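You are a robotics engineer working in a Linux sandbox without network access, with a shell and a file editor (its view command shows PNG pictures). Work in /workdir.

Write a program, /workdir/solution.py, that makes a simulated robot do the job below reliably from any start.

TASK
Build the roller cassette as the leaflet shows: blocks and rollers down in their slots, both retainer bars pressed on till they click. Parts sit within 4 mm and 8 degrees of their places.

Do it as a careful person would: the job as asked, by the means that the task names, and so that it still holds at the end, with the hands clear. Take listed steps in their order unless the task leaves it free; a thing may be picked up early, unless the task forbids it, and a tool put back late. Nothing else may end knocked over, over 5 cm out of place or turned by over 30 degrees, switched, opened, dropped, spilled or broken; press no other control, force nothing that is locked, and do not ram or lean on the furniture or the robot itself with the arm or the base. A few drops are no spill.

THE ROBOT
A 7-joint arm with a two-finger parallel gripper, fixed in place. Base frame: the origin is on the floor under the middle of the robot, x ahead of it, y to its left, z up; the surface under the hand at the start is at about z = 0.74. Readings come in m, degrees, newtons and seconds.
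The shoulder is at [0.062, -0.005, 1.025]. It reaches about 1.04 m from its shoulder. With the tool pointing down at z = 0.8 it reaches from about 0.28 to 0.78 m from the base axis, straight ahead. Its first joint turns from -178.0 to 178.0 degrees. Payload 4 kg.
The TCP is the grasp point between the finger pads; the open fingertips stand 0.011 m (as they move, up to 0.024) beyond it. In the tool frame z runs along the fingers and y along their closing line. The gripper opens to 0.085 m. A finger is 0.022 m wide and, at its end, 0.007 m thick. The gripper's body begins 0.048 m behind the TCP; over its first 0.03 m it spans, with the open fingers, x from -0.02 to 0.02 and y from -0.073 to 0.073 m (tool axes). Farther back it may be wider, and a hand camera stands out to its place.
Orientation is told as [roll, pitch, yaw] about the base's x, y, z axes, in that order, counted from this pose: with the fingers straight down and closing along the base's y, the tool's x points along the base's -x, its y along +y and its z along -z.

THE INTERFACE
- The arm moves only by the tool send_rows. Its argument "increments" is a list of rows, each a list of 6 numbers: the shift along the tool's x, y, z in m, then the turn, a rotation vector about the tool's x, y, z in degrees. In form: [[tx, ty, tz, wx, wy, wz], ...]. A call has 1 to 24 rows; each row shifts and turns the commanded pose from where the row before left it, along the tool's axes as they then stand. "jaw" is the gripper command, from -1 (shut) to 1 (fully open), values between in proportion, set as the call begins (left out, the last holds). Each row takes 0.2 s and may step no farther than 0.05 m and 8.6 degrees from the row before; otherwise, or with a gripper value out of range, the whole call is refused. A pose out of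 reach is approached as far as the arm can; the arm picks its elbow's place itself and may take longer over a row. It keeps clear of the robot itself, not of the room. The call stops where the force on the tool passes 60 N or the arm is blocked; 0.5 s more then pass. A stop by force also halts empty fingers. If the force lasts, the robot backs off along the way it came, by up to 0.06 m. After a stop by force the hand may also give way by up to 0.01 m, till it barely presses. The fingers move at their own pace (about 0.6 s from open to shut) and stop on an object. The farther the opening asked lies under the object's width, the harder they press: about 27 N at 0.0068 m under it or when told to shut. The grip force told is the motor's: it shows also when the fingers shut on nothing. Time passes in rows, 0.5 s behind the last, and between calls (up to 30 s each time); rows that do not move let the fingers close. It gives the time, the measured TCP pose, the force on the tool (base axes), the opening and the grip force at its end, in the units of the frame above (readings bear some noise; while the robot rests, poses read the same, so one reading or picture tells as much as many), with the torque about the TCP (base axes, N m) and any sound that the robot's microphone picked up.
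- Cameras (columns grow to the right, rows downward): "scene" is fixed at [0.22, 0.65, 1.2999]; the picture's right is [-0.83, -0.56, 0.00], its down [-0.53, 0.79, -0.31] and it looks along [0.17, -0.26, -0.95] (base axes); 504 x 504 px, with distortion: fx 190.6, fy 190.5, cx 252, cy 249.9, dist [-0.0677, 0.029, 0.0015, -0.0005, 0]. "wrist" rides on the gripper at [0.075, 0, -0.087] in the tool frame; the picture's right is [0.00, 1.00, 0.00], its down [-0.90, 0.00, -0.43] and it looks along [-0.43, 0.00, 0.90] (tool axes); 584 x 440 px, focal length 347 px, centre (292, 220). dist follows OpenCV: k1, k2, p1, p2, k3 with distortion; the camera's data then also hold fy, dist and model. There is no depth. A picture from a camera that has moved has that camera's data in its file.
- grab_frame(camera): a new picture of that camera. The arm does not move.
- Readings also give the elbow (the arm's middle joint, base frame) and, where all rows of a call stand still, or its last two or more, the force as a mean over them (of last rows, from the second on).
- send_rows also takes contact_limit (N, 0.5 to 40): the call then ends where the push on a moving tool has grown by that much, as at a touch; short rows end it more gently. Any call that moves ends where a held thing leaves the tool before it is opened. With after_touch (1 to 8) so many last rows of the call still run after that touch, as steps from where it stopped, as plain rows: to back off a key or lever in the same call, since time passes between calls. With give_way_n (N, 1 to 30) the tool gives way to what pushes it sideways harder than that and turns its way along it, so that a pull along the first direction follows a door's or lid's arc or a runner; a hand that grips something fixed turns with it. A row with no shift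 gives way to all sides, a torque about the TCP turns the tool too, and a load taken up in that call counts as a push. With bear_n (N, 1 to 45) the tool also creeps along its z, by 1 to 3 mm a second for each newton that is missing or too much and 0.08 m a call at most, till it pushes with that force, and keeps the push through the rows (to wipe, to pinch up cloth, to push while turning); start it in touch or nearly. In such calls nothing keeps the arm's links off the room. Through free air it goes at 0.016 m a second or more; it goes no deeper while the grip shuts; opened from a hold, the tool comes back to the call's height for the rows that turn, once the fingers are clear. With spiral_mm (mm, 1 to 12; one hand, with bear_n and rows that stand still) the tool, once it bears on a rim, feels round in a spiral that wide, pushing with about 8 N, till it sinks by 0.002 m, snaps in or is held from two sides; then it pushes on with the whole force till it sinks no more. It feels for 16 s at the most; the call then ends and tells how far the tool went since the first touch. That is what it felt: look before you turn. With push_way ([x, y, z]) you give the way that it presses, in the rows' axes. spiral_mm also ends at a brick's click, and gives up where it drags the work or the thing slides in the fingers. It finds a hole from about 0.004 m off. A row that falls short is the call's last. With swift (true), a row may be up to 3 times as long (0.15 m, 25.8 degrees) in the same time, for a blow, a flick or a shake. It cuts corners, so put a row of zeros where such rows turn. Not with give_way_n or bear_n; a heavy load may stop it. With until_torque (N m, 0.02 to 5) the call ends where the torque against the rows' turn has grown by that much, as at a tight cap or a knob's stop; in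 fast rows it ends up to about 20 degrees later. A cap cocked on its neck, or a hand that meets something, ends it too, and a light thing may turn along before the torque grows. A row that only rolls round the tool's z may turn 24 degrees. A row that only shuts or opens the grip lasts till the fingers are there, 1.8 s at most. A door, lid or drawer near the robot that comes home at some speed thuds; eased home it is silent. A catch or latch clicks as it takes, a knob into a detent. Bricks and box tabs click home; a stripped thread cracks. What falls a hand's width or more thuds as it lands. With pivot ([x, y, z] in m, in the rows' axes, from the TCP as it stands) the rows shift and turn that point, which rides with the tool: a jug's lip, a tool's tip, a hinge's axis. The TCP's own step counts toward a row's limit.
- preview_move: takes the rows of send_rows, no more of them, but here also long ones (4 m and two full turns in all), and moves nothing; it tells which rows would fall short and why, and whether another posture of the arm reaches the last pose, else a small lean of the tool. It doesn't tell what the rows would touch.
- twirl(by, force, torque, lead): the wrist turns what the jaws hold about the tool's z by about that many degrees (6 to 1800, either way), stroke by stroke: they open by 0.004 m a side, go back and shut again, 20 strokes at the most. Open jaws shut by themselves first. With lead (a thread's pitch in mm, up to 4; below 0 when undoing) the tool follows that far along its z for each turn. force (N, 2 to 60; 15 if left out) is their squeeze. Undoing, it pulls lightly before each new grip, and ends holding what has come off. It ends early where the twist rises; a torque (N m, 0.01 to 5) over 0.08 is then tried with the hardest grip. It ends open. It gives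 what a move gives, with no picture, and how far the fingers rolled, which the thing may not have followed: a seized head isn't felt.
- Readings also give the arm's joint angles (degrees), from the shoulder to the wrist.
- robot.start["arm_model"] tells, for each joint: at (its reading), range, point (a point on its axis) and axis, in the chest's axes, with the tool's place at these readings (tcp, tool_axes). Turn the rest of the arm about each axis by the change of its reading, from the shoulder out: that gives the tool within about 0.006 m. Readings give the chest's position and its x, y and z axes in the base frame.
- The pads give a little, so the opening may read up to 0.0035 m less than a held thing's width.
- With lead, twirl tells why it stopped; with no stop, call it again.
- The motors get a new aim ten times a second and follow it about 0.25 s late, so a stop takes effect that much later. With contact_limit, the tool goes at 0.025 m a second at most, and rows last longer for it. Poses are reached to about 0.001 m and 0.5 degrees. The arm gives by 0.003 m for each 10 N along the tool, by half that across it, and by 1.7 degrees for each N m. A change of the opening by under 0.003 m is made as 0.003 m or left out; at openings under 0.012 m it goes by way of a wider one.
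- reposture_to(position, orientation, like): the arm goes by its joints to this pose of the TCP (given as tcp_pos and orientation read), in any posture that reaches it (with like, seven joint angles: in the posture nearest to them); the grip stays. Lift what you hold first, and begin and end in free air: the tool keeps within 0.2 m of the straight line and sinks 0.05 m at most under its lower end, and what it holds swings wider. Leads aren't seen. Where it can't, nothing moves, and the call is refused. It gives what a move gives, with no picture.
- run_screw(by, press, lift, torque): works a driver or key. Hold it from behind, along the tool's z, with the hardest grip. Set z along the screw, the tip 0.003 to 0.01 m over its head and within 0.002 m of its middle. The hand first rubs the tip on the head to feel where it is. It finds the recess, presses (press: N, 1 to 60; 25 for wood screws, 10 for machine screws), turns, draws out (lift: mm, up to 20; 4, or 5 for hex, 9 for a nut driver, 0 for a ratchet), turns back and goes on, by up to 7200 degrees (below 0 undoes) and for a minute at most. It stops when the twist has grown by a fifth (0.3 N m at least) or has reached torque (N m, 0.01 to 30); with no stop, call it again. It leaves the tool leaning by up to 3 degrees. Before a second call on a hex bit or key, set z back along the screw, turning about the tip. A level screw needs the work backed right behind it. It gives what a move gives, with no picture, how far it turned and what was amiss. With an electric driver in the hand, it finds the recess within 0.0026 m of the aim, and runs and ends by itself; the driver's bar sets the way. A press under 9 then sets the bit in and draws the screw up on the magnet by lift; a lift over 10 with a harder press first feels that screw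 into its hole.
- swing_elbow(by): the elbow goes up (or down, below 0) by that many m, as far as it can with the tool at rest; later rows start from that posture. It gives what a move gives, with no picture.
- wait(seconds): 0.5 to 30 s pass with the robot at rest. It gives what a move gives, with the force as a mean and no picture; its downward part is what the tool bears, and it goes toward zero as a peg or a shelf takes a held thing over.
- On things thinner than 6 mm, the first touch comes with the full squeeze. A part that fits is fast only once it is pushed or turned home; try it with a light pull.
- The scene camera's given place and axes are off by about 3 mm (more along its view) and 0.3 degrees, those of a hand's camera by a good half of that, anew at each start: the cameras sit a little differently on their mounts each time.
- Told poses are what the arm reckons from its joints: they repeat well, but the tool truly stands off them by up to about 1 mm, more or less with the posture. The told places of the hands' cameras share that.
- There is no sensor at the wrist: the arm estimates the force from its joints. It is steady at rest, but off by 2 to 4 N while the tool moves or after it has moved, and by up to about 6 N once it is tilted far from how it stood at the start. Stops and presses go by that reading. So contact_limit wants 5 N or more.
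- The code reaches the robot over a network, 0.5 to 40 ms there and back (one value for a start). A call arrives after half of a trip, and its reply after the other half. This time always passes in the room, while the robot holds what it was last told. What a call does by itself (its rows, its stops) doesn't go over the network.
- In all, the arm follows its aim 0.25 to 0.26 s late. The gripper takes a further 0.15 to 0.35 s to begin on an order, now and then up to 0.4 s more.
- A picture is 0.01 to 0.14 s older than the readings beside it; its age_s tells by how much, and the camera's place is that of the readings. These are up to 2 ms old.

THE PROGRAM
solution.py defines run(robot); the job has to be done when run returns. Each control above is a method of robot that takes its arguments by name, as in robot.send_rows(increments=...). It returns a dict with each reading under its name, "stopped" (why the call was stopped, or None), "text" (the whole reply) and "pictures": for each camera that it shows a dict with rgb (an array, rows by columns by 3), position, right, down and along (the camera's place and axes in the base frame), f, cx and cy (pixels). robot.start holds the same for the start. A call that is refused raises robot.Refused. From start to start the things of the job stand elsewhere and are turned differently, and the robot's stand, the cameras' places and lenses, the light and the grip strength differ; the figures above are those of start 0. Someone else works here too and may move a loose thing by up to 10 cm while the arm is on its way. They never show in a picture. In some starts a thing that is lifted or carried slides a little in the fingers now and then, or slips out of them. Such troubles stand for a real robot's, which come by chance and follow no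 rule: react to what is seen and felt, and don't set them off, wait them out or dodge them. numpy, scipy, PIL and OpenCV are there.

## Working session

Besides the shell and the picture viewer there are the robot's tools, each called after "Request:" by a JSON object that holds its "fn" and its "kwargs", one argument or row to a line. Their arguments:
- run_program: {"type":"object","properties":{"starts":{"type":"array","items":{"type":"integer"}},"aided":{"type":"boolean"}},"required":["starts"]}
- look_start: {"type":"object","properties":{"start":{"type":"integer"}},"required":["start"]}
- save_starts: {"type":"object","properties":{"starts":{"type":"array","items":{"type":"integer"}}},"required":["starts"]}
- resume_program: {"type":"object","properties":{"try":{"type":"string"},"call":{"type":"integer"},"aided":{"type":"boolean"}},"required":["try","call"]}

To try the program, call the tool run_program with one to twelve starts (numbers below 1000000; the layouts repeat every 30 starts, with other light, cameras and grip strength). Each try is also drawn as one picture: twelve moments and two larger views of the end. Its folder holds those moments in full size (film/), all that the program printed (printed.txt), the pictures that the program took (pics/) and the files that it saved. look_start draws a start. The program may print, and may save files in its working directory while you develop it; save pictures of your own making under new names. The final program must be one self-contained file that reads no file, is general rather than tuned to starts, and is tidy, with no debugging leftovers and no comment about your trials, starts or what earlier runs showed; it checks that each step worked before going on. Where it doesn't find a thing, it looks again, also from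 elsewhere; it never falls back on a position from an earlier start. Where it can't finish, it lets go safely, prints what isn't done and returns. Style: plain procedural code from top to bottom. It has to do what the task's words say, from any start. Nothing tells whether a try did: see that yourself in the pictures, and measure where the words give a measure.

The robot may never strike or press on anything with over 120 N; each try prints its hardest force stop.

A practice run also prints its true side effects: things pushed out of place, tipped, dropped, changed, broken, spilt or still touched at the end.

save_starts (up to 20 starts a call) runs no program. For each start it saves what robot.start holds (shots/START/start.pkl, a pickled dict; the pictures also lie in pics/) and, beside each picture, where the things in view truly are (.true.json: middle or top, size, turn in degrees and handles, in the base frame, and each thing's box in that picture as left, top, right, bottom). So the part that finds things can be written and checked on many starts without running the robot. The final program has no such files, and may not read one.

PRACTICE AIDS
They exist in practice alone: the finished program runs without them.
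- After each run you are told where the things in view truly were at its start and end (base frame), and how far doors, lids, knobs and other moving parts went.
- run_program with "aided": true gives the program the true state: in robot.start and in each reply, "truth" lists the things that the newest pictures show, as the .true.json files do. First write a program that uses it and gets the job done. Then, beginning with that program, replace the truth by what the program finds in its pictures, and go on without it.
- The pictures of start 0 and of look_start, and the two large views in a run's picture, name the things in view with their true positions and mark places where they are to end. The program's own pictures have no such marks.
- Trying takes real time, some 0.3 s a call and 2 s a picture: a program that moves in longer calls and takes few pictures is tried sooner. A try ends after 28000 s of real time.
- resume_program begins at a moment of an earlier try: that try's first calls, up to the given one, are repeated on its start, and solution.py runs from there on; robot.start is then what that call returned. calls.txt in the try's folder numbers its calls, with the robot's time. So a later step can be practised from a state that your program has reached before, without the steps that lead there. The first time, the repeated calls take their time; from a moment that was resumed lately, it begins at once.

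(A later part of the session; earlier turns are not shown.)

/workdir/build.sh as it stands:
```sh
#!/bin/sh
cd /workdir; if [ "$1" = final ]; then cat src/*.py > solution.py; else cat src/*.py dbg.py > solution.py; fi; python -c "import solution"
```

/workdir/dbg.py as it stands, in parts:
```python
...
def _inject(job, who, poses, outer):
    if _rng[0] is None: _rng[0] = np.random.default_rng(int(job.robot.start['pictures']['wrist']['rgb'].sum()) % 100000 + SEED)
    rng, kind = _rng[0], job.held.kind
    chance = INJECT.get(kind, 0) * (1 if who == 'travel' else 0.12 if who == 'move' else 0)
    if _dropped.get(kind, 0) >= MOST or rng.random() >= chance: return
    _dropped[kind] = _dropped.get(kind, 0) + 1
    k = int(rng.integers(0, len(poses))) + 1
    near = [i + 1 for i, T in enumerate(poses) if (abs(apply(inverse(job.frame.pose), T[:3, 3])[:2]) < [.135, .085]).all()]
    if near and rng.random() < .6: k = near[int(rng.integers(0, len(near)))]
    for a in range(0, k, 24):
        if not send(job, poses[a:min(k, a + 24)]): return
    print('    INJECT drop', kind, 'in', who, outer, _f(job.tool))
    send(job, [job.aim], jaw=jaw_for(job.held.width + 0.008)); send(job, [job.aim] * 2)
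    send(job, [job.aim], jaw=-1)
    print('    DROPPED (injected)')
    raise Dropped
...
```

Request:
{"fn": "run_program", "kwargs": {
  "starts": [40,51,52,53,54,55,56,57,58,59,60,61]
}}

```text
start 40: the program ran to its end; ended at 713 s after 501 calls; force stops 0; side effects: none; picture: runs/026_start40/film.png
truly, at the start (base frame, m): cassette frame middle [0.271, 0.432, 0.787], turned -59.0 degrees; low bearing block middle [0.095, 0.444, 0.747], turned 132.0 degrees; low bearing block middle [0.534, 0.488, 0.747], turned 159.0 degrees; low bearing block middle [0.428, 0.22, 0.747], turned 75.0 degrees; low bearing block middle [0.441, 0.295, 0.747], turned 127.0 degrees; tall bearing block middle [0.637, 0.346, 0.753], turned 88.0 degrees; tall bearing block middle [0.56, 0.181, 0.753], turned -177.0 degrees; tall bearing block middle [0.438, 0.493, 0.753], turned 98.0 degrees; tall bearing block middle [0.631, 0.408, 0.753], turned -164.0 degrees; metal roller middle [0.002, 0.642, 0.77], turned -54.0 degrees; rubber roller middle [0.042, 0.672, 0.77], turned -54.0 degrees; metal roller middle [0.082, 0.702, 0.77], turned -54.0 degrees; rubber roller middle [0.123, 0.731, 0.77], turned -54.0 degrees; adhesive roll middle [0.171, 0.767, 0.77], turned -54.0 degrees; retainer bar middle [0.321, 0.62, 0.749], turned 125.0 degrees; retainer bar middle [0.518, 0.334, 0.749], turned -34.0 degrees
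truly, at the end (base frame, m): cassette frame middle [0.271, 0.432, 0.787], turned -59.0 degrees; low bearing block middle [0.209, 0.494, 0.761], turned 121.0 degrees; low bearing block middle [0.245, 0.516, 0.761], turned 121.0 degrees; tall bearing block middle [0.246, 0.516, 0.782], turned 121.0 degrees; tall bearing block middle [0.209, 0.494, 0.782], turned 121.0 degrees; tall bearing block middle [0.333, 0.37, 0.782], turned 121.0 degrees; metal roller middle [0.253, 0.421, 0.764], turned -59.0 degrees; rubber roller middle [0.29, 0.443, 0.789], turned -59.0 degrees; metal roller middle [0.29, 0.443, 0.764], turned -59.0 degrees; rubber roller middle [0.253, 0.42, 0.789], turned -59.0 degrees; adhesive roll middle [0.271, 0.432, 0.815], turned -59.0 degrees; retainer bar middle [0.315, 0.359, 0.835], turned 121.0 degrees; retainer bar middle [0.228, 0.505, 0.835], turned -59.0 degrees; roller cradle middle [0.09, 0.707, 0.756], turned -54.0 degrees; leaflet middle [0.425, 0.787, 0.873], turned -49.0 degrees
The cassette is built.

start 51: the program ran to its end; ended at 804 s after 511 calls; force stops 0; side effects: none; picture: runs/026_start51/film.png
truly, at the start (base frame, m): cassette frame middle [0.459, 0.378, 0.787], turned -58.0 degrees; low bearing block middle [0.688, 0.058, 0.747], turned -118.0 degrees; low bearing block middle [0.597, 0.179, 0.747], turned -131.0 degrees; low bearing block middle [0.41, 0.25, 0.747], turned 168.0 degrees; low bearing block middle [0.696, 0.146, 0.747], turned -126.0 degrees; tall bearing block middle [0.555, 0.238, 0.753], turned -86.0 degrees; tall bearing block middle [0.651, 0.097, 0.753], turned -58.0 degrees; tall bearing block middle [0.485, 0.116, 0.753], turned 137.0 degrees; tall bearing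 block middle [0.56, 0.036, 0.753], turned -165.0 degrees; metal roller middle [0.117, 0.52, 0.77], turned -68.0 degrees; rubber roller middle [0.164, 0.539, 0.77], turned -68.0 degrees; metal roller middle [0.21, 0.558, 0.77], turned -68.0 degrees; rubber roller middle [0.257, 0.576, 0.77], turned -68.0 degrees; adhesive roll middle [0.312, 0.598, 0.77], turned -68.0 degrees; retainer bar middle [0.308, 0.318, 0.749], turned 151.0 degrees; retainer bar middle [0.555, 0.153, 0.749], turned 47.0 degrees
truly, at the end (base frame, m): cassette frame middle [0.459, 0.378, 0.787], turned -58.0 degrees; low bearing block middle [0.396, 0.439, 0.761], turned -58.0 degrees; low bearing block middle [0.432, 0.461, 0.761], turned -58.0 degrees; tall bearing block middle [0.522, 0.317, 0.782], turned -58.0 degrees; tall bearing block middle [0.433, 0.461, 0.782], turned -58.0 degrees; tall bearing block middle [0.396, 0.439, 0.782], turned 122.0 degrees; metal roller middle [0.441, 0.367, 0.764], turned -58.0 degrees; rubber roller middle [0.441, 0.367, 0.789], turned -58.0 degrees; metal roller middle [0.477, 0.389, 0.764], turned -58.0 degrees; rubber roller middle [0.478, 0.389, 0.789], turned -58.0 degrees; adhesive roll middle [0.459, 0.378, 0.815], turned -58.0 degrees; retainer bar middle [0.504, 0.305, 0.835], turned 122.0 degrees; retainer bar middle [0.414, 0.45, 0.835], turned 122.0 degrees; roller cradle middle [0.219, 0.561, 0.756], turned -68.0 degrees; leaflet middle [0.712, 0.543, 0.873], turned -43.0 degrees
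The cassette is built.

start 52: the program ran to its end; ended at 742 s after 520 calls; force stops 0; side effects: none; picture: runs/026_start52/film.png
truly, at the start (base frame, m): cassette frame middle [0.432, 0.382, 0.787], turned -45.0 degrees; low bearing block middle [0.528, 0.23, 0.747], turned -132.0 degrees; low bearing block middle [0.589, 0.014, 0.747], turned -109.0 degrees; low bearing block middle [0.632, 0.277, 0.747], turned 101.0 degrees; low bearing block middle [0.568, 0.211, 0.747], turned 123.0 degrees; tall bearing block middle [0.575, 0.369, 0.753], turned -136.0 degrees; tall bearing block middle [0.658, 0.156, 0.753], turned 29.0 degrees; tall bearing block middle [0.667, 0.238, 0.753], turned -65.0 degrees; tall bearing block middle [0.75, 0.035, 0.753], turned 15.0 degrees; metal roller middle [0.157, 0.449, 0.77], turned -27.0 degrees; rubber roller middle [0.179, 0.493, 0.77], turned -27.0 degrees; metal roller middle [0.202, 0.538, 0.77], turned -27.0 degrees; rubber roller middle [0.224, 0.583, 0.77], turned -27.0 degrees; adhesive roll middle [0.251, 0.636, 0.77], turned -27.0 degrees; retainer bar middle [0.597, 0.085, 0.749], turned 31.0 degrees; retainer bar middle [0.746, 0.239, 0.749], turned -142.0 degrees
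truly, at the end (base frame, m): cassette frame middle [0.432, 0.382, 0.787], turned -45.0 degrees; low bearing block middle [0.356, 0.427, 0.761], turned -45.0 degrees; low bearing block middle [0.386, 0.457, 0.761], turned 135.0 degrees; tall bearing block middle [0.507, 0.338, 0.782], turned -45.0 degrees; tall bearing block middle [0.386, 0.457, 0.782], turned 135.0 degrees; tall bearing block middle [0.477, 0.307, 0.782], turned -45.0 degrees; tall bearing block middle [0.356, 0.427, 0.782], turned -45.0 degrees; metal roller middle [0.416, 0.369, 0.764], turned -45.0 degrees; rubber roller middle [0.447, 0.398, 0.789], turned -45.0 degrees; metal roller middle [0.446, 0.398, 0.764], turned -45.0 degrees; rubber roller middle [0.416, 0.367, 0.789], turned -45.0 degrees; adhesive roll middle [0.432, 0.382, 0.815], turned -45.0 degrees; retainer bar middle [0.492, 0.323, 0.835], turned 135.0 degrees; retainer bar middle [0.371, 0.442, 0.835], turned -45.0 degrees; roller cradle middle [0.206, 0.546, 0.756], turned -27.0 degrees; leaflet middle [0.689, 0.555, 0.873], turned -51.0 degrees
The cassette is built.

start 53: the program ran to its end; ended at 1020 s after 619 calls; force stops 0; side effects: none; picture: runs/026_start53/film.png
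truly, at the start (base frame, m): cassette frame middle [0.41, 0.407, 0.787], turned 123.0 degrees; low bearing block middle [0.335, 0.222, 0.747], turned -158.0 degrees; low bearing block middle [0.494, 0.187, 0.747], turned 126.0 degrees; low bearing block middle [0.401, 0.191, 0.747], turned -99.0 degrees; low bearing block middle [0.594, 0.096, 0.747], turned -32.0 degrees; tall bearing block middle [0.751, 0.129, 0.753], turned -69.0 degrees; tall bearing block middle [0.543, 0.113, 0.753], turned 168.0 degrees; tall bearing block middle [0.446, 0.14, 0.753], turned 126.0 degrees; tall bearing block middle [0.643, 0.242, 0.753], turned -95.0 degrees; metal roller middle [0.104, 0.479, 0.77], turned -49.0 degrees; rubber roller middle [0.141, 0.512, 0.77], turned -49.0 degrees; metal roller middle [0.179, 0.545, 0.77], turned -49.0 degrees; rubber roller middle [0.217, 0.577, 0.77], turned -49.0 degrees; adhesive roll middle [0.262, 0.617, 0.77], turned -49.0 degrees; retainer bar middle [0.555, 0.249, 0.749], turned 150.0 degrees; retainer bar middle [0.741, 0.203, 0.749], turned 136.0 degrees
truly, at the end (base frame, m): cassette frame middle [0.41, 0.407, 0.787], turned 123.0 degrees; low bearing block middle [0.381, 0.49, 0.761], turned 123.0 degrees; low bearing block middle [0.346, 0.467, 0.761], turned 123.0 degrees; tall bearing block middle [0.346, 0.466, 0.782], turned -57.0 degrees; tall bearing block middle [0.381, 0.49, 0.782], turned 123.0 degrees; metal roller middle [0.393, 0.395, 0.764], turned -57.0 degrees; rubber roller middle [0.392, 0.394, 0.789], turned -57.0 degrees; metal roller middle [0.429, 0.418, 0.764], turned -57.0 degrees; rubber roller middle [0.429, 0.418, 0.789], turned -57.0 degrees; adhesive roll middle [0.41, 0.406, 0.815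], turned -57.0 degrees; retainer bar middle [0.364, 0.478, 0.835], turned 123.0 degrees; leaflet middle [0.614, 0.542, 0.873], turned -54.0 degrees; roller cradle middle [0.186, 0.551, 0.756], turned -49.0 degrees
The cassette is built.

start 54: the program ran to its end; ended at 813 s after 543 calls; force stops 0; side effects: none; picture: runs/026_start54/film.png
truly, at the start (base frame, m): cassette frame middle [0.443, 0.349, 0.787], turned -39.0 degrees; low bearing block middle [0.602, 0.081, 0.747], turned 104.0 degrees; low bearing block middle [0.57, 0.382, 0.747], turned -39.0 degrees; low bearing block middle [0.323, 0.243, 0.747], turned -80.0 degrees; low bearing block middle [0.788, 0.036, 0.747], turned -7.0 degrees; tall bearing block middle [0.397, 0.252, 0.753], turned 84.0 degrees; tall bearing block middle [0.559, 0.431, 0.753], turned -45.0 degrees; tall bearing block middle [0.402, 0.151, 0.753], turned -95.0 degrees; tall bearing block middle [0.709, 0.039, 0.753], turned 88.0 degrees; metal roller middle [0.167, 0.512, 0.77], turned -59.0 degrees; rubber roller middle [0.21, 0.537, 0.77], turned -59.0 degrees; metal roller middle [0.253, 0.562, 0.77], turned -59.0 degrees; rubber roller middle [0.296, 0.588, 0.77], turned -59.0 degrees; adhesive roll middle [0.348, 0.618, 0.77], turned -59.0 degrees; retainer bar middle [0.703, 0.245, 0.749], turned 149.0 degrees; retainer bar middle [0.557, 0.164, 0.749], turned 31.0 degrees
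truly, at the end (base frame, m): cassette frame middle [0.444, 0.349, 0.787], turned -39.0 degrees; low bearing block middle [0.391, 0.419, 0.761], turned 141.0 degrees; low bearing block middle [0.364, 0.387, 0.761], turned -39.0 degrees; tall bearing block middle [0.523, 0.312, 0.782], turned 141.0 degrees; tall bearing block middle [0.391, 0.42, 0.782], turned -39.0 degrees; tall bearing block middle [0.364, 0.387, 0.782], turned 141.0 degrees; metal roller middle [0.43, 0.333, 0.764], turned 141.0 degrees; rubber roller middle [0.43, 0.332, 0.789], turned -39.0 degrees; metal roller middle [0.458, 0.366, 0.764], turned -39.0 degrees; rubber roller middle [0.458, 0.366, 0.789], turned -39.0 degrees; adhesive roll middle [0.443, 0.35, 0.815], turned -39.0 degrees; retainer bar middle [0.377, 0.403, 0.835], turned 141.0 degrees; retainer bar middle [0.51, 0.296, 0.835], turned 141.0 degrees; roller cradle middle [0.261, 0.567, 0.756], turned -60.0 degrees; leaflet middle [0.635, 0.619, 0.873], turned -48.0 degrees
The cassette is built.

start 55: the program ran to its end; ended at 865 s after 551 calls; force stops 0; side effects: none; picture: runs/026_start55/film.png
truly, at the start (base frame, m): cassette frame middle [0.45, 0.448, 0.787], turned 138.0 degrees; low bearing block middle [0.615, 0.224, 0.747], turned 178.0 degrees; low bearing block middle [0.697, 0.209, 0.747], turned -170.0 degrees; low bearing block middle [0.56, 0.287, 0.747], turned -144.0 degrees; low bearing block middle [0.481, 0.202, 0.747], turned -31.0 degrees; tall bearing block middle [0.256, 0.461, 0.753], turned -161.0 degrees; tall bearing block middle [0.432, 0.259, 0.753], turned 180.0 degrees; tall bearing block middle [0.357, 0.345, 0.753], turned -155.0 degrees; tall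 bearing block middle [0.61, 0.142, 0.753], turned 170.0 degrees; metal roller middle [0.139, 0.547, 0.77], turned -34.0 degrees; rubber roller middle [0.167, 0.589, 0.77], turned -34.0 degrees; metal roller middle [0.195, 0.63, 0.77], turned -34.0 degrees; rubber roller middle [0.223, 0.671, 0.77], turned -34.0 degrees; adhesive roll middle [0.256, 0.721, 0.77], turned -34.0 degrees; retainer bar middle [0.777, 0.327, 0.749], turned 41.0 degrees; retainer bar middle [0.421, 0.175, 0.749], turned -125.0 degrees
truly, at the end (base frame, m): cassette frame middle [0.45, 0.448, 0.787], turned 138.0 degrees; low bearing block middle [0.402, 0.522, 0.761], turned 138.0 degrees; low bearing block middle [0.373, 0.49, 0.761], turned 137.0 degrees; tall bearing block middle [0.402, 0.522, 0.782], turned 138.0 degrees; tall bearing block middle [0.373, 0.49, 0.782], turned 138.0 degrees; metal roller middle [0.436, 0.433, 0.764], turned -42.0 degrees; rubber roller middle [0.466, 0.464, 0.789], turned -42.0 degrees; metal roller middle [0.465, 0.465, 0.764], turned -42.0 degrees; rubber roller middle [0.436, 0.432, 0.789], turned -42.0 degrees; adhesive roll middle [0.45, 0.448, 0.815], turned -42.0 degrees; retainer bar middle [0.387, 0.506, 0.835], turned 138.0 degrees; retainer bar middle [0.513, 0.391, 0.835], turned -43.0 degrees; leaflet middle [0.583, 0.686, 0.873], turned -48.0 degrees; roller cradle middle [0.2, 0.638, 0.756], turned -34.0 degrees
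The cassette is built.

start 56: the program ran to its end; ended at 760 s after 527 calls; force stops 0; side effects: none; picture: runs/026_start56/film.png
truly, at the start (base frame, m): cassette frame middle [0.252, 0.423, 0.787], turned -15.0 degrees; low bearing block middle [0.39, 0.2, 0.747], turned 56.0 degrees; low bearing block middle [0.483, 0.277, 0.747], turned -160.0 degrees; low bearing block middle [0.479, 0.121, 0.747], turned 49.0 degrees; low bearing block middle [0.706, 0.335, 0.747], turned -39.0 degrees; tall bearing block middle [0.61, 0.131, 0.753], turned -169.0 degrees; tall bearing block middle [0.325, 0.186, 0.753], turned 79.0 degrees; tall bearing block middle [0.338, 0.273, 0.753], turned -94.0 degrees; tall bearing block middle [0.546, 0.375, 0.753], turned 139.0 degrees; metal roller middle [0.032, 0.551, 0.77], turned -32.0 degrees; rubber roller middle [0.059, 0.593, 0.77], turned -32.0 degrees; metal roller middle [0.086, 0.635, 0.77], turned -32.0 degrees; rubber roller middle [0.112, 0.677, 0.77], turned -32.0 degrees; adhesive roll middle [0.144, 0.728, 0.77], turned -32.0 degrees; retainer bar middle [0.52, 0.205, 0.749], turned 150.0 degrees; retainer bar middle [0.386, 0.517, 0.749], turned -170.0 degrees
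truly, at the end (base frame, m): cassette frame middle [0.252, 0.423, 0.787], turned -15.0 degrees; low bearing block middle [0.175, 0.465, 0.761], turned 165.0 degrees; low bearing block middle [0.164, 0.424, 0.761], turned 165.0 degrees; tall bearing block middle [0.165, 0.424, 0.782], turned 165.0 degrees; tall bearing block middle [0.34, 0.422, 0.782], turned -15.0 degrees; tall bearing block middle [0.175, 0.465, 0.782], turned 165.0 degrees; metal roller middle [0.258, 0.444, 0.764], turned -15.0 degrees; rubber roller middle [0.258, 0.444, 0.789], turned -15.0 degrees; metal roller middle [0.247, 0.402, 0.764], turned -15.0 degrees; rubber roller middle [0.246, 0.402, 0.789], turned -15.0 degrees; adhesive roll middle [0.252, 0.423, 0.815], turned -15.0 degrees; retainer bar middle [0.17, 0.444, 0.835], turned 165.0 degrees; retainer bar middle [0.334, 0.401, 0.835], turned 165.0 degrees; roller cradle middle [0.091, 0.643, 0.756], turned -32.0 degrees
The cassette is built.

start 57: the program ran to its end; ended at 780 s after 522 calls; force stops 0; side effects: none; picture: runs/026_start57/film.png
truly, at the start (base frame, m): cassette frame middle [0.398, 0.301, 0.787], turned -110.0 degrees; low bearing block middle [0.741, 0.261, 0.747], turned -103.0 degrees; low bearing block middle [0.317, 0.423, 0.747], turned 152.0 degrees; low bearing block middle [0.52, 0.171, 0.747], turned -45.0 degrees; low bearing block middle [0.663, 0.231, 0.747], turned -162.0 degrees; tall bearing block middle [0.281, 0.385, 0.753], turned -168.0 degrees; tall bearing block middle [0.63, 0.081, 0.753], turned -2.0 degrees; tall bearing block middle [0.637, 0.32, 0.753], turned -4.0 degrees; tall bearing block middle [0.72, 0.041, 0.753], turned 34.0 degrees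; metal roller middle [0.074, 0.529, 0.77], turned -65.0 degrees; rubber roller middle [0.12, 0.55, 0.77], turned -65.0 degrees; metal roller middle [0.165, 0.571, 0.77], turned -65.0 degrees; rubber roller middle [0.21, 0.592, 0.77], turned -65.0 degrees; adhesive roll middle [0.265, 0.617, 0.77], turned -65.0 degrees; retainer bar middle [0.59, 0.17, 0.749], turned -141.0 degrees; retainer bar middle [0.729, 0.153, 0.749], turned -12.0 degrees
truly, at the end (base frame, m): cassette frame middle [0.398, 0.301, 0.787], turned -110.0 degrees; low bearing block middle [0.407, 0.388, 0.761], turned 70.0 degrees; low bearing block middle [0.447, 0.374, 0.761], turned -110.0 degrees; tall bearing block middle [0.447, 0.373, 0.782], turned -110.0 degrees; tall bearing block middle [0.348, 0.229, 0.782], turned -110.0 degrees; tall bearing block middle [0.407, 0.388, 0.782], turned 70.0 degrees; metal roller middle [0.378, 0.309, 0.764], turned -110.0 degrees; rubber roller middle [0.377, 0.308, 0.789], turned -110.0 degrees; metal roller middle [0.418, 0.294, 0.764], turned -110.0 degrees; rubber roller middle [0.418, 0.293, 0.789], turned -111.0 degrees; adhesive roll middle [0.398, 0.302, 0.815], turned -110.0 degrees; retainer bar middle [0.368, 0.221, 0.835], turned -110.0 degrees; retainer bar middle [0.427, 0.381, 0.835], turned -110.0 degrees; leaflet middle [0.626, 0.591, 0.873], turned -49.0 degrees; roller cradle middle [0.173, 0.575, 0.756], turned -65.0 degrees
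The cassette is built.

start 58: the program ran to its end; ended at 900 s after 558 calls; force stops 0; side effects: none; picture: runs/026_start58/film.png
truly, at the start (base frame, m): cassette frame middle [0.401, 0.474, 0.787], turned -51.0 degrees; low bearing block middle [0.471, 0.565, 0.747], turned 104.0 degrees; low bearing block middle [0.236, 0.401, 0.747], turned -89.0 degrees; low bearing block middle [0.751, 0.237, 0.747], turned -173.0 degrees; low bearing block middle [0.485, 0.075, 0.747], turned -56.0 degrees; tall bearing block middle [0.342, 0.269, 0.753], turned -131.0 degrees; tall bearing block middle [0.572, 0.317, 0.753], turned -8.0 degrees; tall bearing block middle [0.6, 0.256, 0.753], turned -87.0 degrees; tall bearing block middle [0.591, 0.123, 0.753], turned 37.0 degrees; metal roller middle [0.117, 0.554, 0.77], turned -48.0 degrees; rubber roller middle [0.154, 0.588, 0.77], turned -48.0 degrees; metal roller middle [0.191, 0.622, 0.77], turned -48.0 degrees; rubber roller middle [0.228, 0.655, 0.77], turned -48.0 degrees; adhesive roll middle [0.272, 0.696, 0.77], turned -48.0 degrees; retainer bar middle [0.58, 0.383, 0.749], turned -144.0 degrees; retainer bar middle [0.423, 0.191, 0.749], turned -52.0 degrees
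truly, at the end (base frame, m): cassette frame middle [0.401, 0.474, 0.787], turned -51.0 degrees; low bearing block middle [0.332, 0.526, 0.761], turned 129.0 degrees; low bearing block middle [0.364, 0.554, 0.761], turned -51.0 degrees; tall bearing block middle [0.365, 0.553, 0.782], turned -51.0 degrees; tall bearing block middle [0.331, 0.527, 0.782], turned -51.0 degrees; metal roller middle [0.385, 0.46, 0.764], turned -51.0 degrees; rubber roller middle [0.384, 0.46, 0.789], turned -51.0 degrees; metal roller middle [0.419, 0.486, 0.764], turned -51.0 degrees; rubber roller middle [0.419, 0.487, 0.789], turned -51.0 degrees; adhesive roll middle [0.401, 0.474, 0.815], turned -51.0 degrees; retainer bar middle [0.455, 0.408, 0.835], turned -51.0 degrees; retainer bar middle [0.348, 0.54, 0.835], turned -51.0 degrees; roller cradle middle [0.198, 0.628, 0.756], turned -48.0 degrees; leaflet middle [0.642, 0.617, 0.873], turned -51.0 degrees
The cassette is built.

start 59: the program ran to its end; ended at 772 s after 544 calls; force stops 0; side effects: none; picture: runs/026_start59/film.png
truly, at the start (base frame, m): cassette frame middle [0.351, 0.339, 0.787], turned -141.0 degrees; low bearing block middle [0.741, 0.245, 0.747], turned 176.0 degrees; low bearing block middle [0.434, 0.269, 0.747], turned -66.0 degrees; low bearing block middle [0.41, 0.156, 0.747], turned 127.0 degrees; low bearing block middle [0.629, 0.231, 0.747], turned -95.0 degrees; tall bearing block middle [0.469, 0.241, 0.753], turned 150.0 degrees; tall bearing block middle [0.569, 0.25, 0.753], turned -163.0 degrees; tall bearing block middle [0.527, 0.45, 0.753], turned -60.0 degrees; tall bearing block middle [0.563, 0.034, 0.753], turned 2.0 degrees; metal roller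 middle [0.135, 0.531, 0.77], turned -57.0 degrees; rubber roller middle [0.177, 0.559, 0.77], turned -57.0 degrees; metal roller middle [0.219, 0.586, 0.77], turned -57.0 degrees; rubber roller middle [0.261, 0.614, 0.77], turned -57.0 degrees; adhesive roll middle [0.311, 0.647, 0.77], turned -57.0 degrees; retainer bar middle [0.542, 0.158, 0.749], turned -25.0 degrees; retainer bar middle [0.659, 0.302, 0.749], turned 8.0 degrees
truly, at the end (base frame, m): cassette frame middle [0.351, 0.339, 0.787], turned -141.0 degrees; low bearing block middle [0.404, 0.41, 0.761], turned -141.0 degrees; low bearing block middle [0.431, 0.376, 0.761], turned -141.0 degrees; tall bearing block middle [0.431, 0.376, 0.782], turned -141.0 degrees; tall bearing block middle [0.272, 0.302, 0.782], turned 39.0 degrees; tall bearing block middle [0.404, 0.41, 0.782], turned 39.0 degrees; metal roller middle [0.337, 0.356, 0.764], turned -141.0 degrees; rubber roller middle [0.364, 0.322, 0.789], turned -141.0 degrees; metal roller middle [0.364, 0.322, 0.764], turned -141.0 degrees; rubber roller middle [0.337, 0.356, 0.789], turned -141.0 degrees; adhesive roll middle [0.351, 0.339, 0.815], turned -141.0 degrees; retainer bar middle [0.417, 0.393, 0.835], turned 39.0 degrees; retainer bar middle [0.285, 0.285, 0.835], turned 39.0 degrees; roller cradle middle [0.227, 0.591, 0.756], turned -57.0 degrees; leaflet middle [0.732, 0.516, 0.873], turned -38.0 degrees
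The cassette is built.

start 60: the program ran to its end; ended at 829 s after 555 calls; force stops 0; side effects: none; picture: runs/026_start60/film.png
truly, at the start (base frame, m): cassette frame middle [0.376, 0.475, 0.787], turned -176.0 degrees; low bearing block middle [0.767, 0.356, 0.747], turned -160.0 degrees; low bearing block middle [0.751, 0.25, 0.747], turned -79.0 degrees; low bearing block middle [0.634, 0.378, 0.747], turned -48.0 degrees; low bearing block middle [0.508, 0.234, 0.747], turned 93.0 degrees; tall bearing block middle [0.508, 0.167, 0.753], turned 82.0 degrees; tall bearing block middle [0.373, 0.249, 0.753], turned 139.0 degrees; tall bearing block middle [0.672, 0.188, 0.753], turned -101.0 degrees; tall bearing block middle [0.542, 0.402, 0.753], turned 107.0 degrees; metal roller middle [0.091, 0.557, 0.77], turned -45.0 degrees; rubber roller middle [0.126, 0.593, 0.77], turned -45.0 degrees; metal roller middle [0.161, 0.629, 0.77], turned -45.0 degrees; rubber roller middle [0.196, 0.664, 0.77], turned -45.0 degrees; adhesive roll middle [0.239, 0.707, 0.77], turned -45.0 degrees; retainer bar middle [0.645, 0.452, 0.749], turned 23.0 degrees; retainer bar middle [0.419, 0.168, 0.749], turned 40.0 degrees
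truly, at the end (base frame, m): cassette frame middle [0.376, 0.475, 0.787], turned -176.0 degrees; low bearing block middle [0.46, 0.503, 0.761], turned -175.0 degrees; low bearing block middle [0.463, 0.461, 0.761], turned -176.0 degrees; tall bearing block middle [0.463, 0.46, 0.782], turned -176.0 degrees; tall bearing block middle [0.459, 0.503, 0.782], turned 4.0 degrees; metal roller middle [0.374, 0.496, 0.764], turned -175.0 degrees; rubber roller middle [0.375, 0.497, 0.789], turned -176.0 degrees; metal roller middle [0.378, 0.454, 0.764], turned -176.0 degrees; rubber roller middle [0.378, 0.453, 0.789], turned -176.0 degrees; adhesive roll middle [0.377, 0.475, 0.815], turned -176.0 degrees; retainer bar middle [0.461, 0.482, 0.835], turned -176.0 degrees; retainer bar middle [0.292, 0.469, 0.835], turned 5.0 degrees; leaflet middle [0.557, 0.76, 0.873], turned -46.0 degrees; roller cradle middle [0.168, 0.636, 0.756], turned -45.0 degrees
The cassette is built.

start 61: the program ran to its end; ended at 735 s after 525 calls; force stops 0; side effects: none; picture: runs/026_start61/film.png
truly, at the start (base frame, m): cassette frame middle [0.559, 0.057, 0.787], turned -168.0 degrees; low bearing block middle [0.396, 0.098, 0.747], turned -36.0 degrees; low bearing block middle [0.435, -0.263, 0.747], turned 156.0 degrees; low bearing block middle [0.619, -0.138, 0.747], turned 115.0 degrees; low bearing block middle [0.719, -0.241, 0.747], turned -113.0 degrees; tall bearing block middle [0.74, -0.192, 0.753], turned 135.0 degrees; tall bearing block middle [0.532, -0.353, 0.753], turned 80.0 degrees; tall bearing block middle [0.549, -0.057, 0.753], turned 2.0 degrees; tall bearing block middle [0.624, -0.231, 0.753], turned 121.0 degrees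; metal roller middle [0.463, 0.337, 0.77], turned -75.0 degrees; rubber roller middle [0.511, 0.35, 0.77], turned -75.0 degrees; metal roller middle [0.559, 0.364, 0.77], turned -75.0 degrees; rubber roller middle [0.607, 0.377, 0.77], turned -75.0 degrees; adhesive roll middle [0.665, 0.393, 0.77], turned -75.0 degrees; retainer bar middle [0.514, -0.266, 0.749], turned 112.0 degrees; retainer bar middle [0.58, -0.37, 0.749], turned -1.0 degrees
truly, at the end (base frame, m): cassette frame middle [0.559, 0.057, 0.787], turned -168.0 degrees; low bearing block middle [0.638, 0.095, 0.761], turned -169.0 degrees; low bearing block middle [0.647, 0.054, 0.761], turned -169.0 degrees; tall bearing block middle [0.647, 0.053, 0.782], turned -168.0 degrees; tall bearing block middle [0.638, 0.095, 0.782], turned -168.0 degrees; metal roller middle [0.563, 0.037, 0.764], turned -168.0 degrees; rubber roller middle [0.563, 0.035, 0.789], turned -168.0 degrees; metal roller middle [0.555, 0.077, 0.764], turned -168.0 degrees; rubber roller middle [0.555, 0.078, 0.789], turned -168.0 degrees; adhesive roll middle [0.56, 0.057, 0.815], turned -168.0 degrees; retainer bar middle [0.476, 0.04, 0.835], turned -168.0 degrees; retainer bar middle [0.643, 0.074, 0.835], turned 12.0 degrees; leaflet middle [0.866, 0.188, 0.873], turned -96.0 degrees; roller cradle middle [0.568, 0.366, 0.756], turned -75.0 degrees
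The cassette is built.
```

```bash
cd /workdir; for r in 40 51 52 53 54 55 56 57 58 59 60 61; do echo == $r; grep -n "TAKE FAILED\|INSERT FAILED\|DROPPED\|SEARCH [a-z]* [a-z]* \|sits=0\|UNWIND\|TABLE\|NONE\|LARGE\|FALLEN\|frame ok=0\|out of reach" runs/026_start$r/log.txt | cut -c1-110 | head -14; done; cat runs/026*/printed.txt | sort | uniq -c | head; echo; cat runs/02[456]*/log.txt | grep "sits=1" | awk '{print $2,$3,$4}' | sort -k1,2 -k3,3 | awk '{k=$1" "$2; if(c[k]++<4) printf "%s %s; ", k, $3}'; echo; cat runs/02[456]*/log.txt | grep "  hold " | awk '{print $2,$3}' | sort | awk '{k=$1; if(c[k]++<4) printf "%s %s; ", k, $2}'; echo;  cat runs/02[456]*/log.txt | grep "frame ok" | awk '{print $3}' | sort | head -5 | tr '\n' ' '
```

```text
== 40
== 51
== 52
== 53
101: TAKE FAILED
102: SEARCH low block 1 0
106:    FALLEN low block (0.6055 0.0410 0.7384 y149.2) [0.6056 0.0410 0.7455] up1.0 q0.56 ev124
113:    DROPPED in move take (0.6076 0.0442 0.8182 y59.5) gap0.0 None stopped in row 4: the held thing left th
115: SEARCH low block 1 0
119:    FALLEN low block (0.6138 0.0536 0.7501 y151.2) [0.6172 0.0598 0.7503] up0.0 q0.51 ev67
121: plan 1.7s TABLE
276:    DROPPED in travel line_up (0.2306 0.5522 0.8931 y130.3) gap0.0 thud stopped in row 4: the held thing l
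278: SEARCH rubber roller 2 1
282:    FALLEN rubber roller (0.2173 0.5764 0.7671 y131.0) [0.2173 0.5764 0.7671] up1.0 q0.51 ev182
330:    DROPPED in travel line_up (0.2495 0.5788 0.8939 y131.2) gap0.0 None stopped in row 5: the held thing l
332: SEARCH adhesive roll 1 0
336:    FALLEN adhesive roll (0.2607 0.6174 0.7683 y130.9) [0.2607 0.6174 0.7683] up1.0 q0.42 ev174
== 54
44: TAKE FAILED
45: SEARCH low block 4 3
49:    FALLEN low block (0.6249 0.3373 0.7404 y139.2) [0.6248 0.3373 0.7475] up1.0 q0.65 ev138
108: plan 1.0s TABLE
== 55
101: TAKE FAILED
102: SEARCH low block 1 0
106:    FALLEN low block (0.7221 0.1488 0.7399 y9.8) [0.7221 0.1487 0.7470] up1.0 q0.62 ev136
328: plan 0.3s TABLE
== 56
20: SEARCH tall block 4 3
== 57
20: SEARCH tall block 4 3
== 58
3: UNWIND [130 -45 84 92 45 93 134] [2 15 0 85 0 80 90] time_s: 10.9 | tcp_pos: [0.48, 0.0158, 1.0682] | orien
21: SEARCH low block 4 3
68: TAKE FAILED
69: SEARCH low block 3 2
73:    FALLEN low block (0.2912 0.4056 0.7405 y91.6) [0.2913 0.4050 0.7476] up1.0 q0.35 ev102
113: plan 1.1s TABLE
== 59
298: TAKE FAILED
299: SEARCH retainer bar 2 1
303:    FALLEN retainer bar (0.6047 0.1100 0.7380 y152.0) [0.6041 0.1102 0.7470] up1.0 q0.64 ev111
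== 60
99: plan 0.7s TABLE
331: plan 0.3s TABLE
== 61
20: SEARCH tall block 4 3
     12 The cassette is built.

adhesive roll q0.63; adhesive roll q0.65; adhesive roll q0.66; adhesive roll q0.66; low block q0.31; low block q0.32; low block q0.33; low block q0.34; metal roller q0.35; metal roller q0.38; metal roller q0.41; metal roller q0.45; retainer bar q0.38; retainer bar q0.42; retainer bar q0.44; retainer bar q0.44; rubber roller q0.22; rubber roller q0.23; rubber roller q0.27; rubber roller q0.27; tall block q0.17; tall block q0.18; tall block q0.18; tall block q0.18; 
adh q0.67; adh q0.68; adh q0.68; adh q0.69; low q0.52; low q0.53; low q0.53; low q0.54; met q0.48; met q0.50; met q0.51; met q0.51; ret q0.41; ret q0.46; ret q0.47; ret q0.48; rub q0.54; rub q0.54; rub q0.56; rub q0.59; tal q0.54; tal q0.54; tal q0.57; tal q0.57; 
q0.45 q0.45 q0.45 q0.46 q0.47 
```

View /workdir/runs/026_start53/film.png

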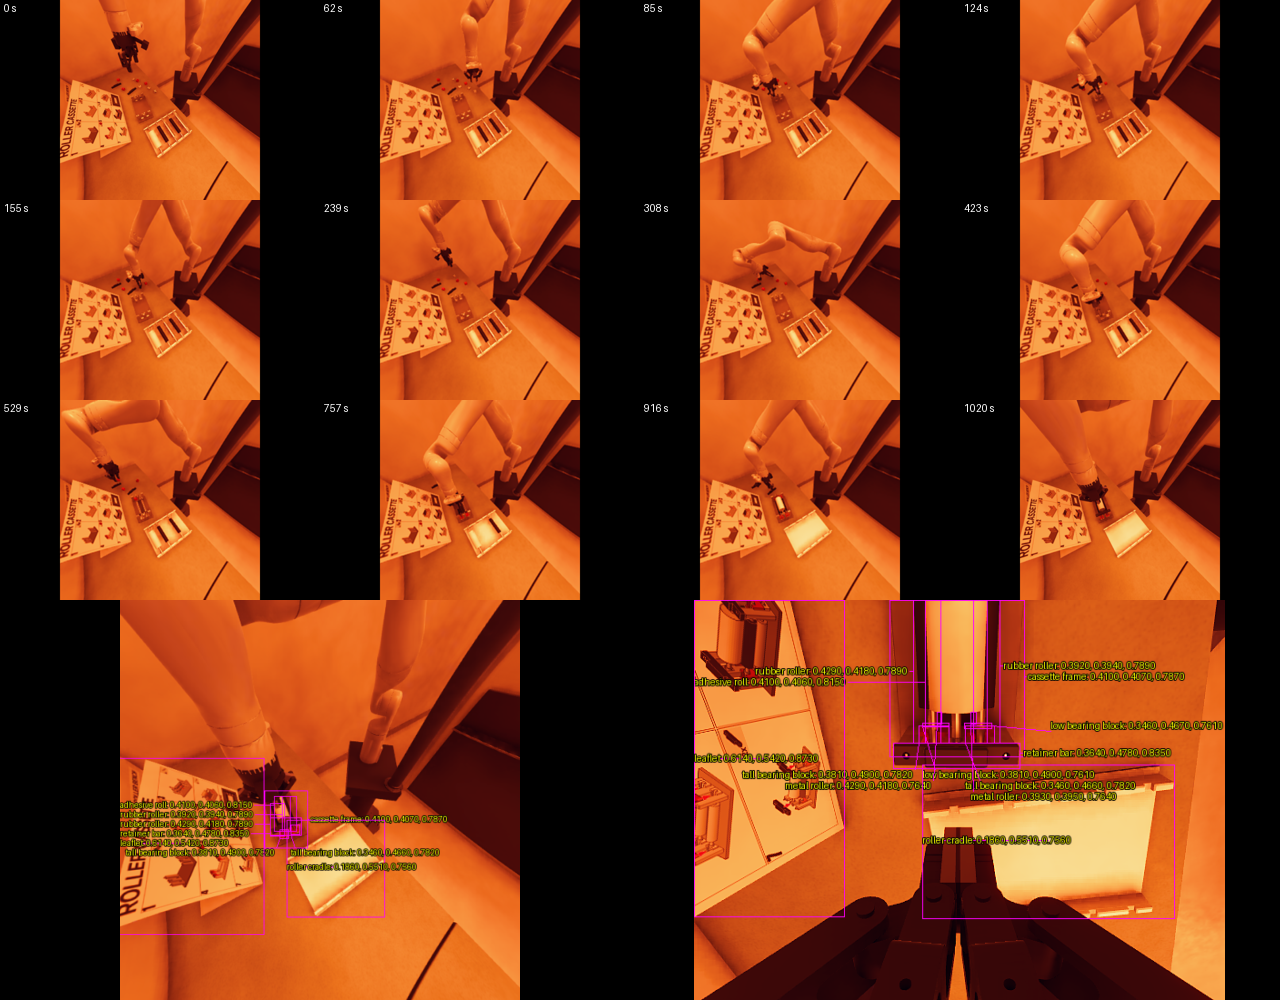

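```bash
cd /workdir && sed -i "s/if near and rng.random() < .6:/if near and rng.random() < .25:/; s/^INJECT = .*/INJECT = {'low block': .3, 'tall block': .3, 'metal roller': .35, 'rubber roller': .35, 'adhesive roll': .5, 'retainer bar': .6}; SEED = 1; MOST = 2/" dbg.py && tail -1 dbg.py && ./build.sh; rm -f log.txt; rm -rf runs/014_* runs/015_*.bak
```

```text
INJECT = {'low block': .3, 'tall block': .3, 'metal roller': .35, 'rubber roller': .35, 'adhesive roll': .5, 'retainer bar': .6}; SEED = 1; MOST = 2
```

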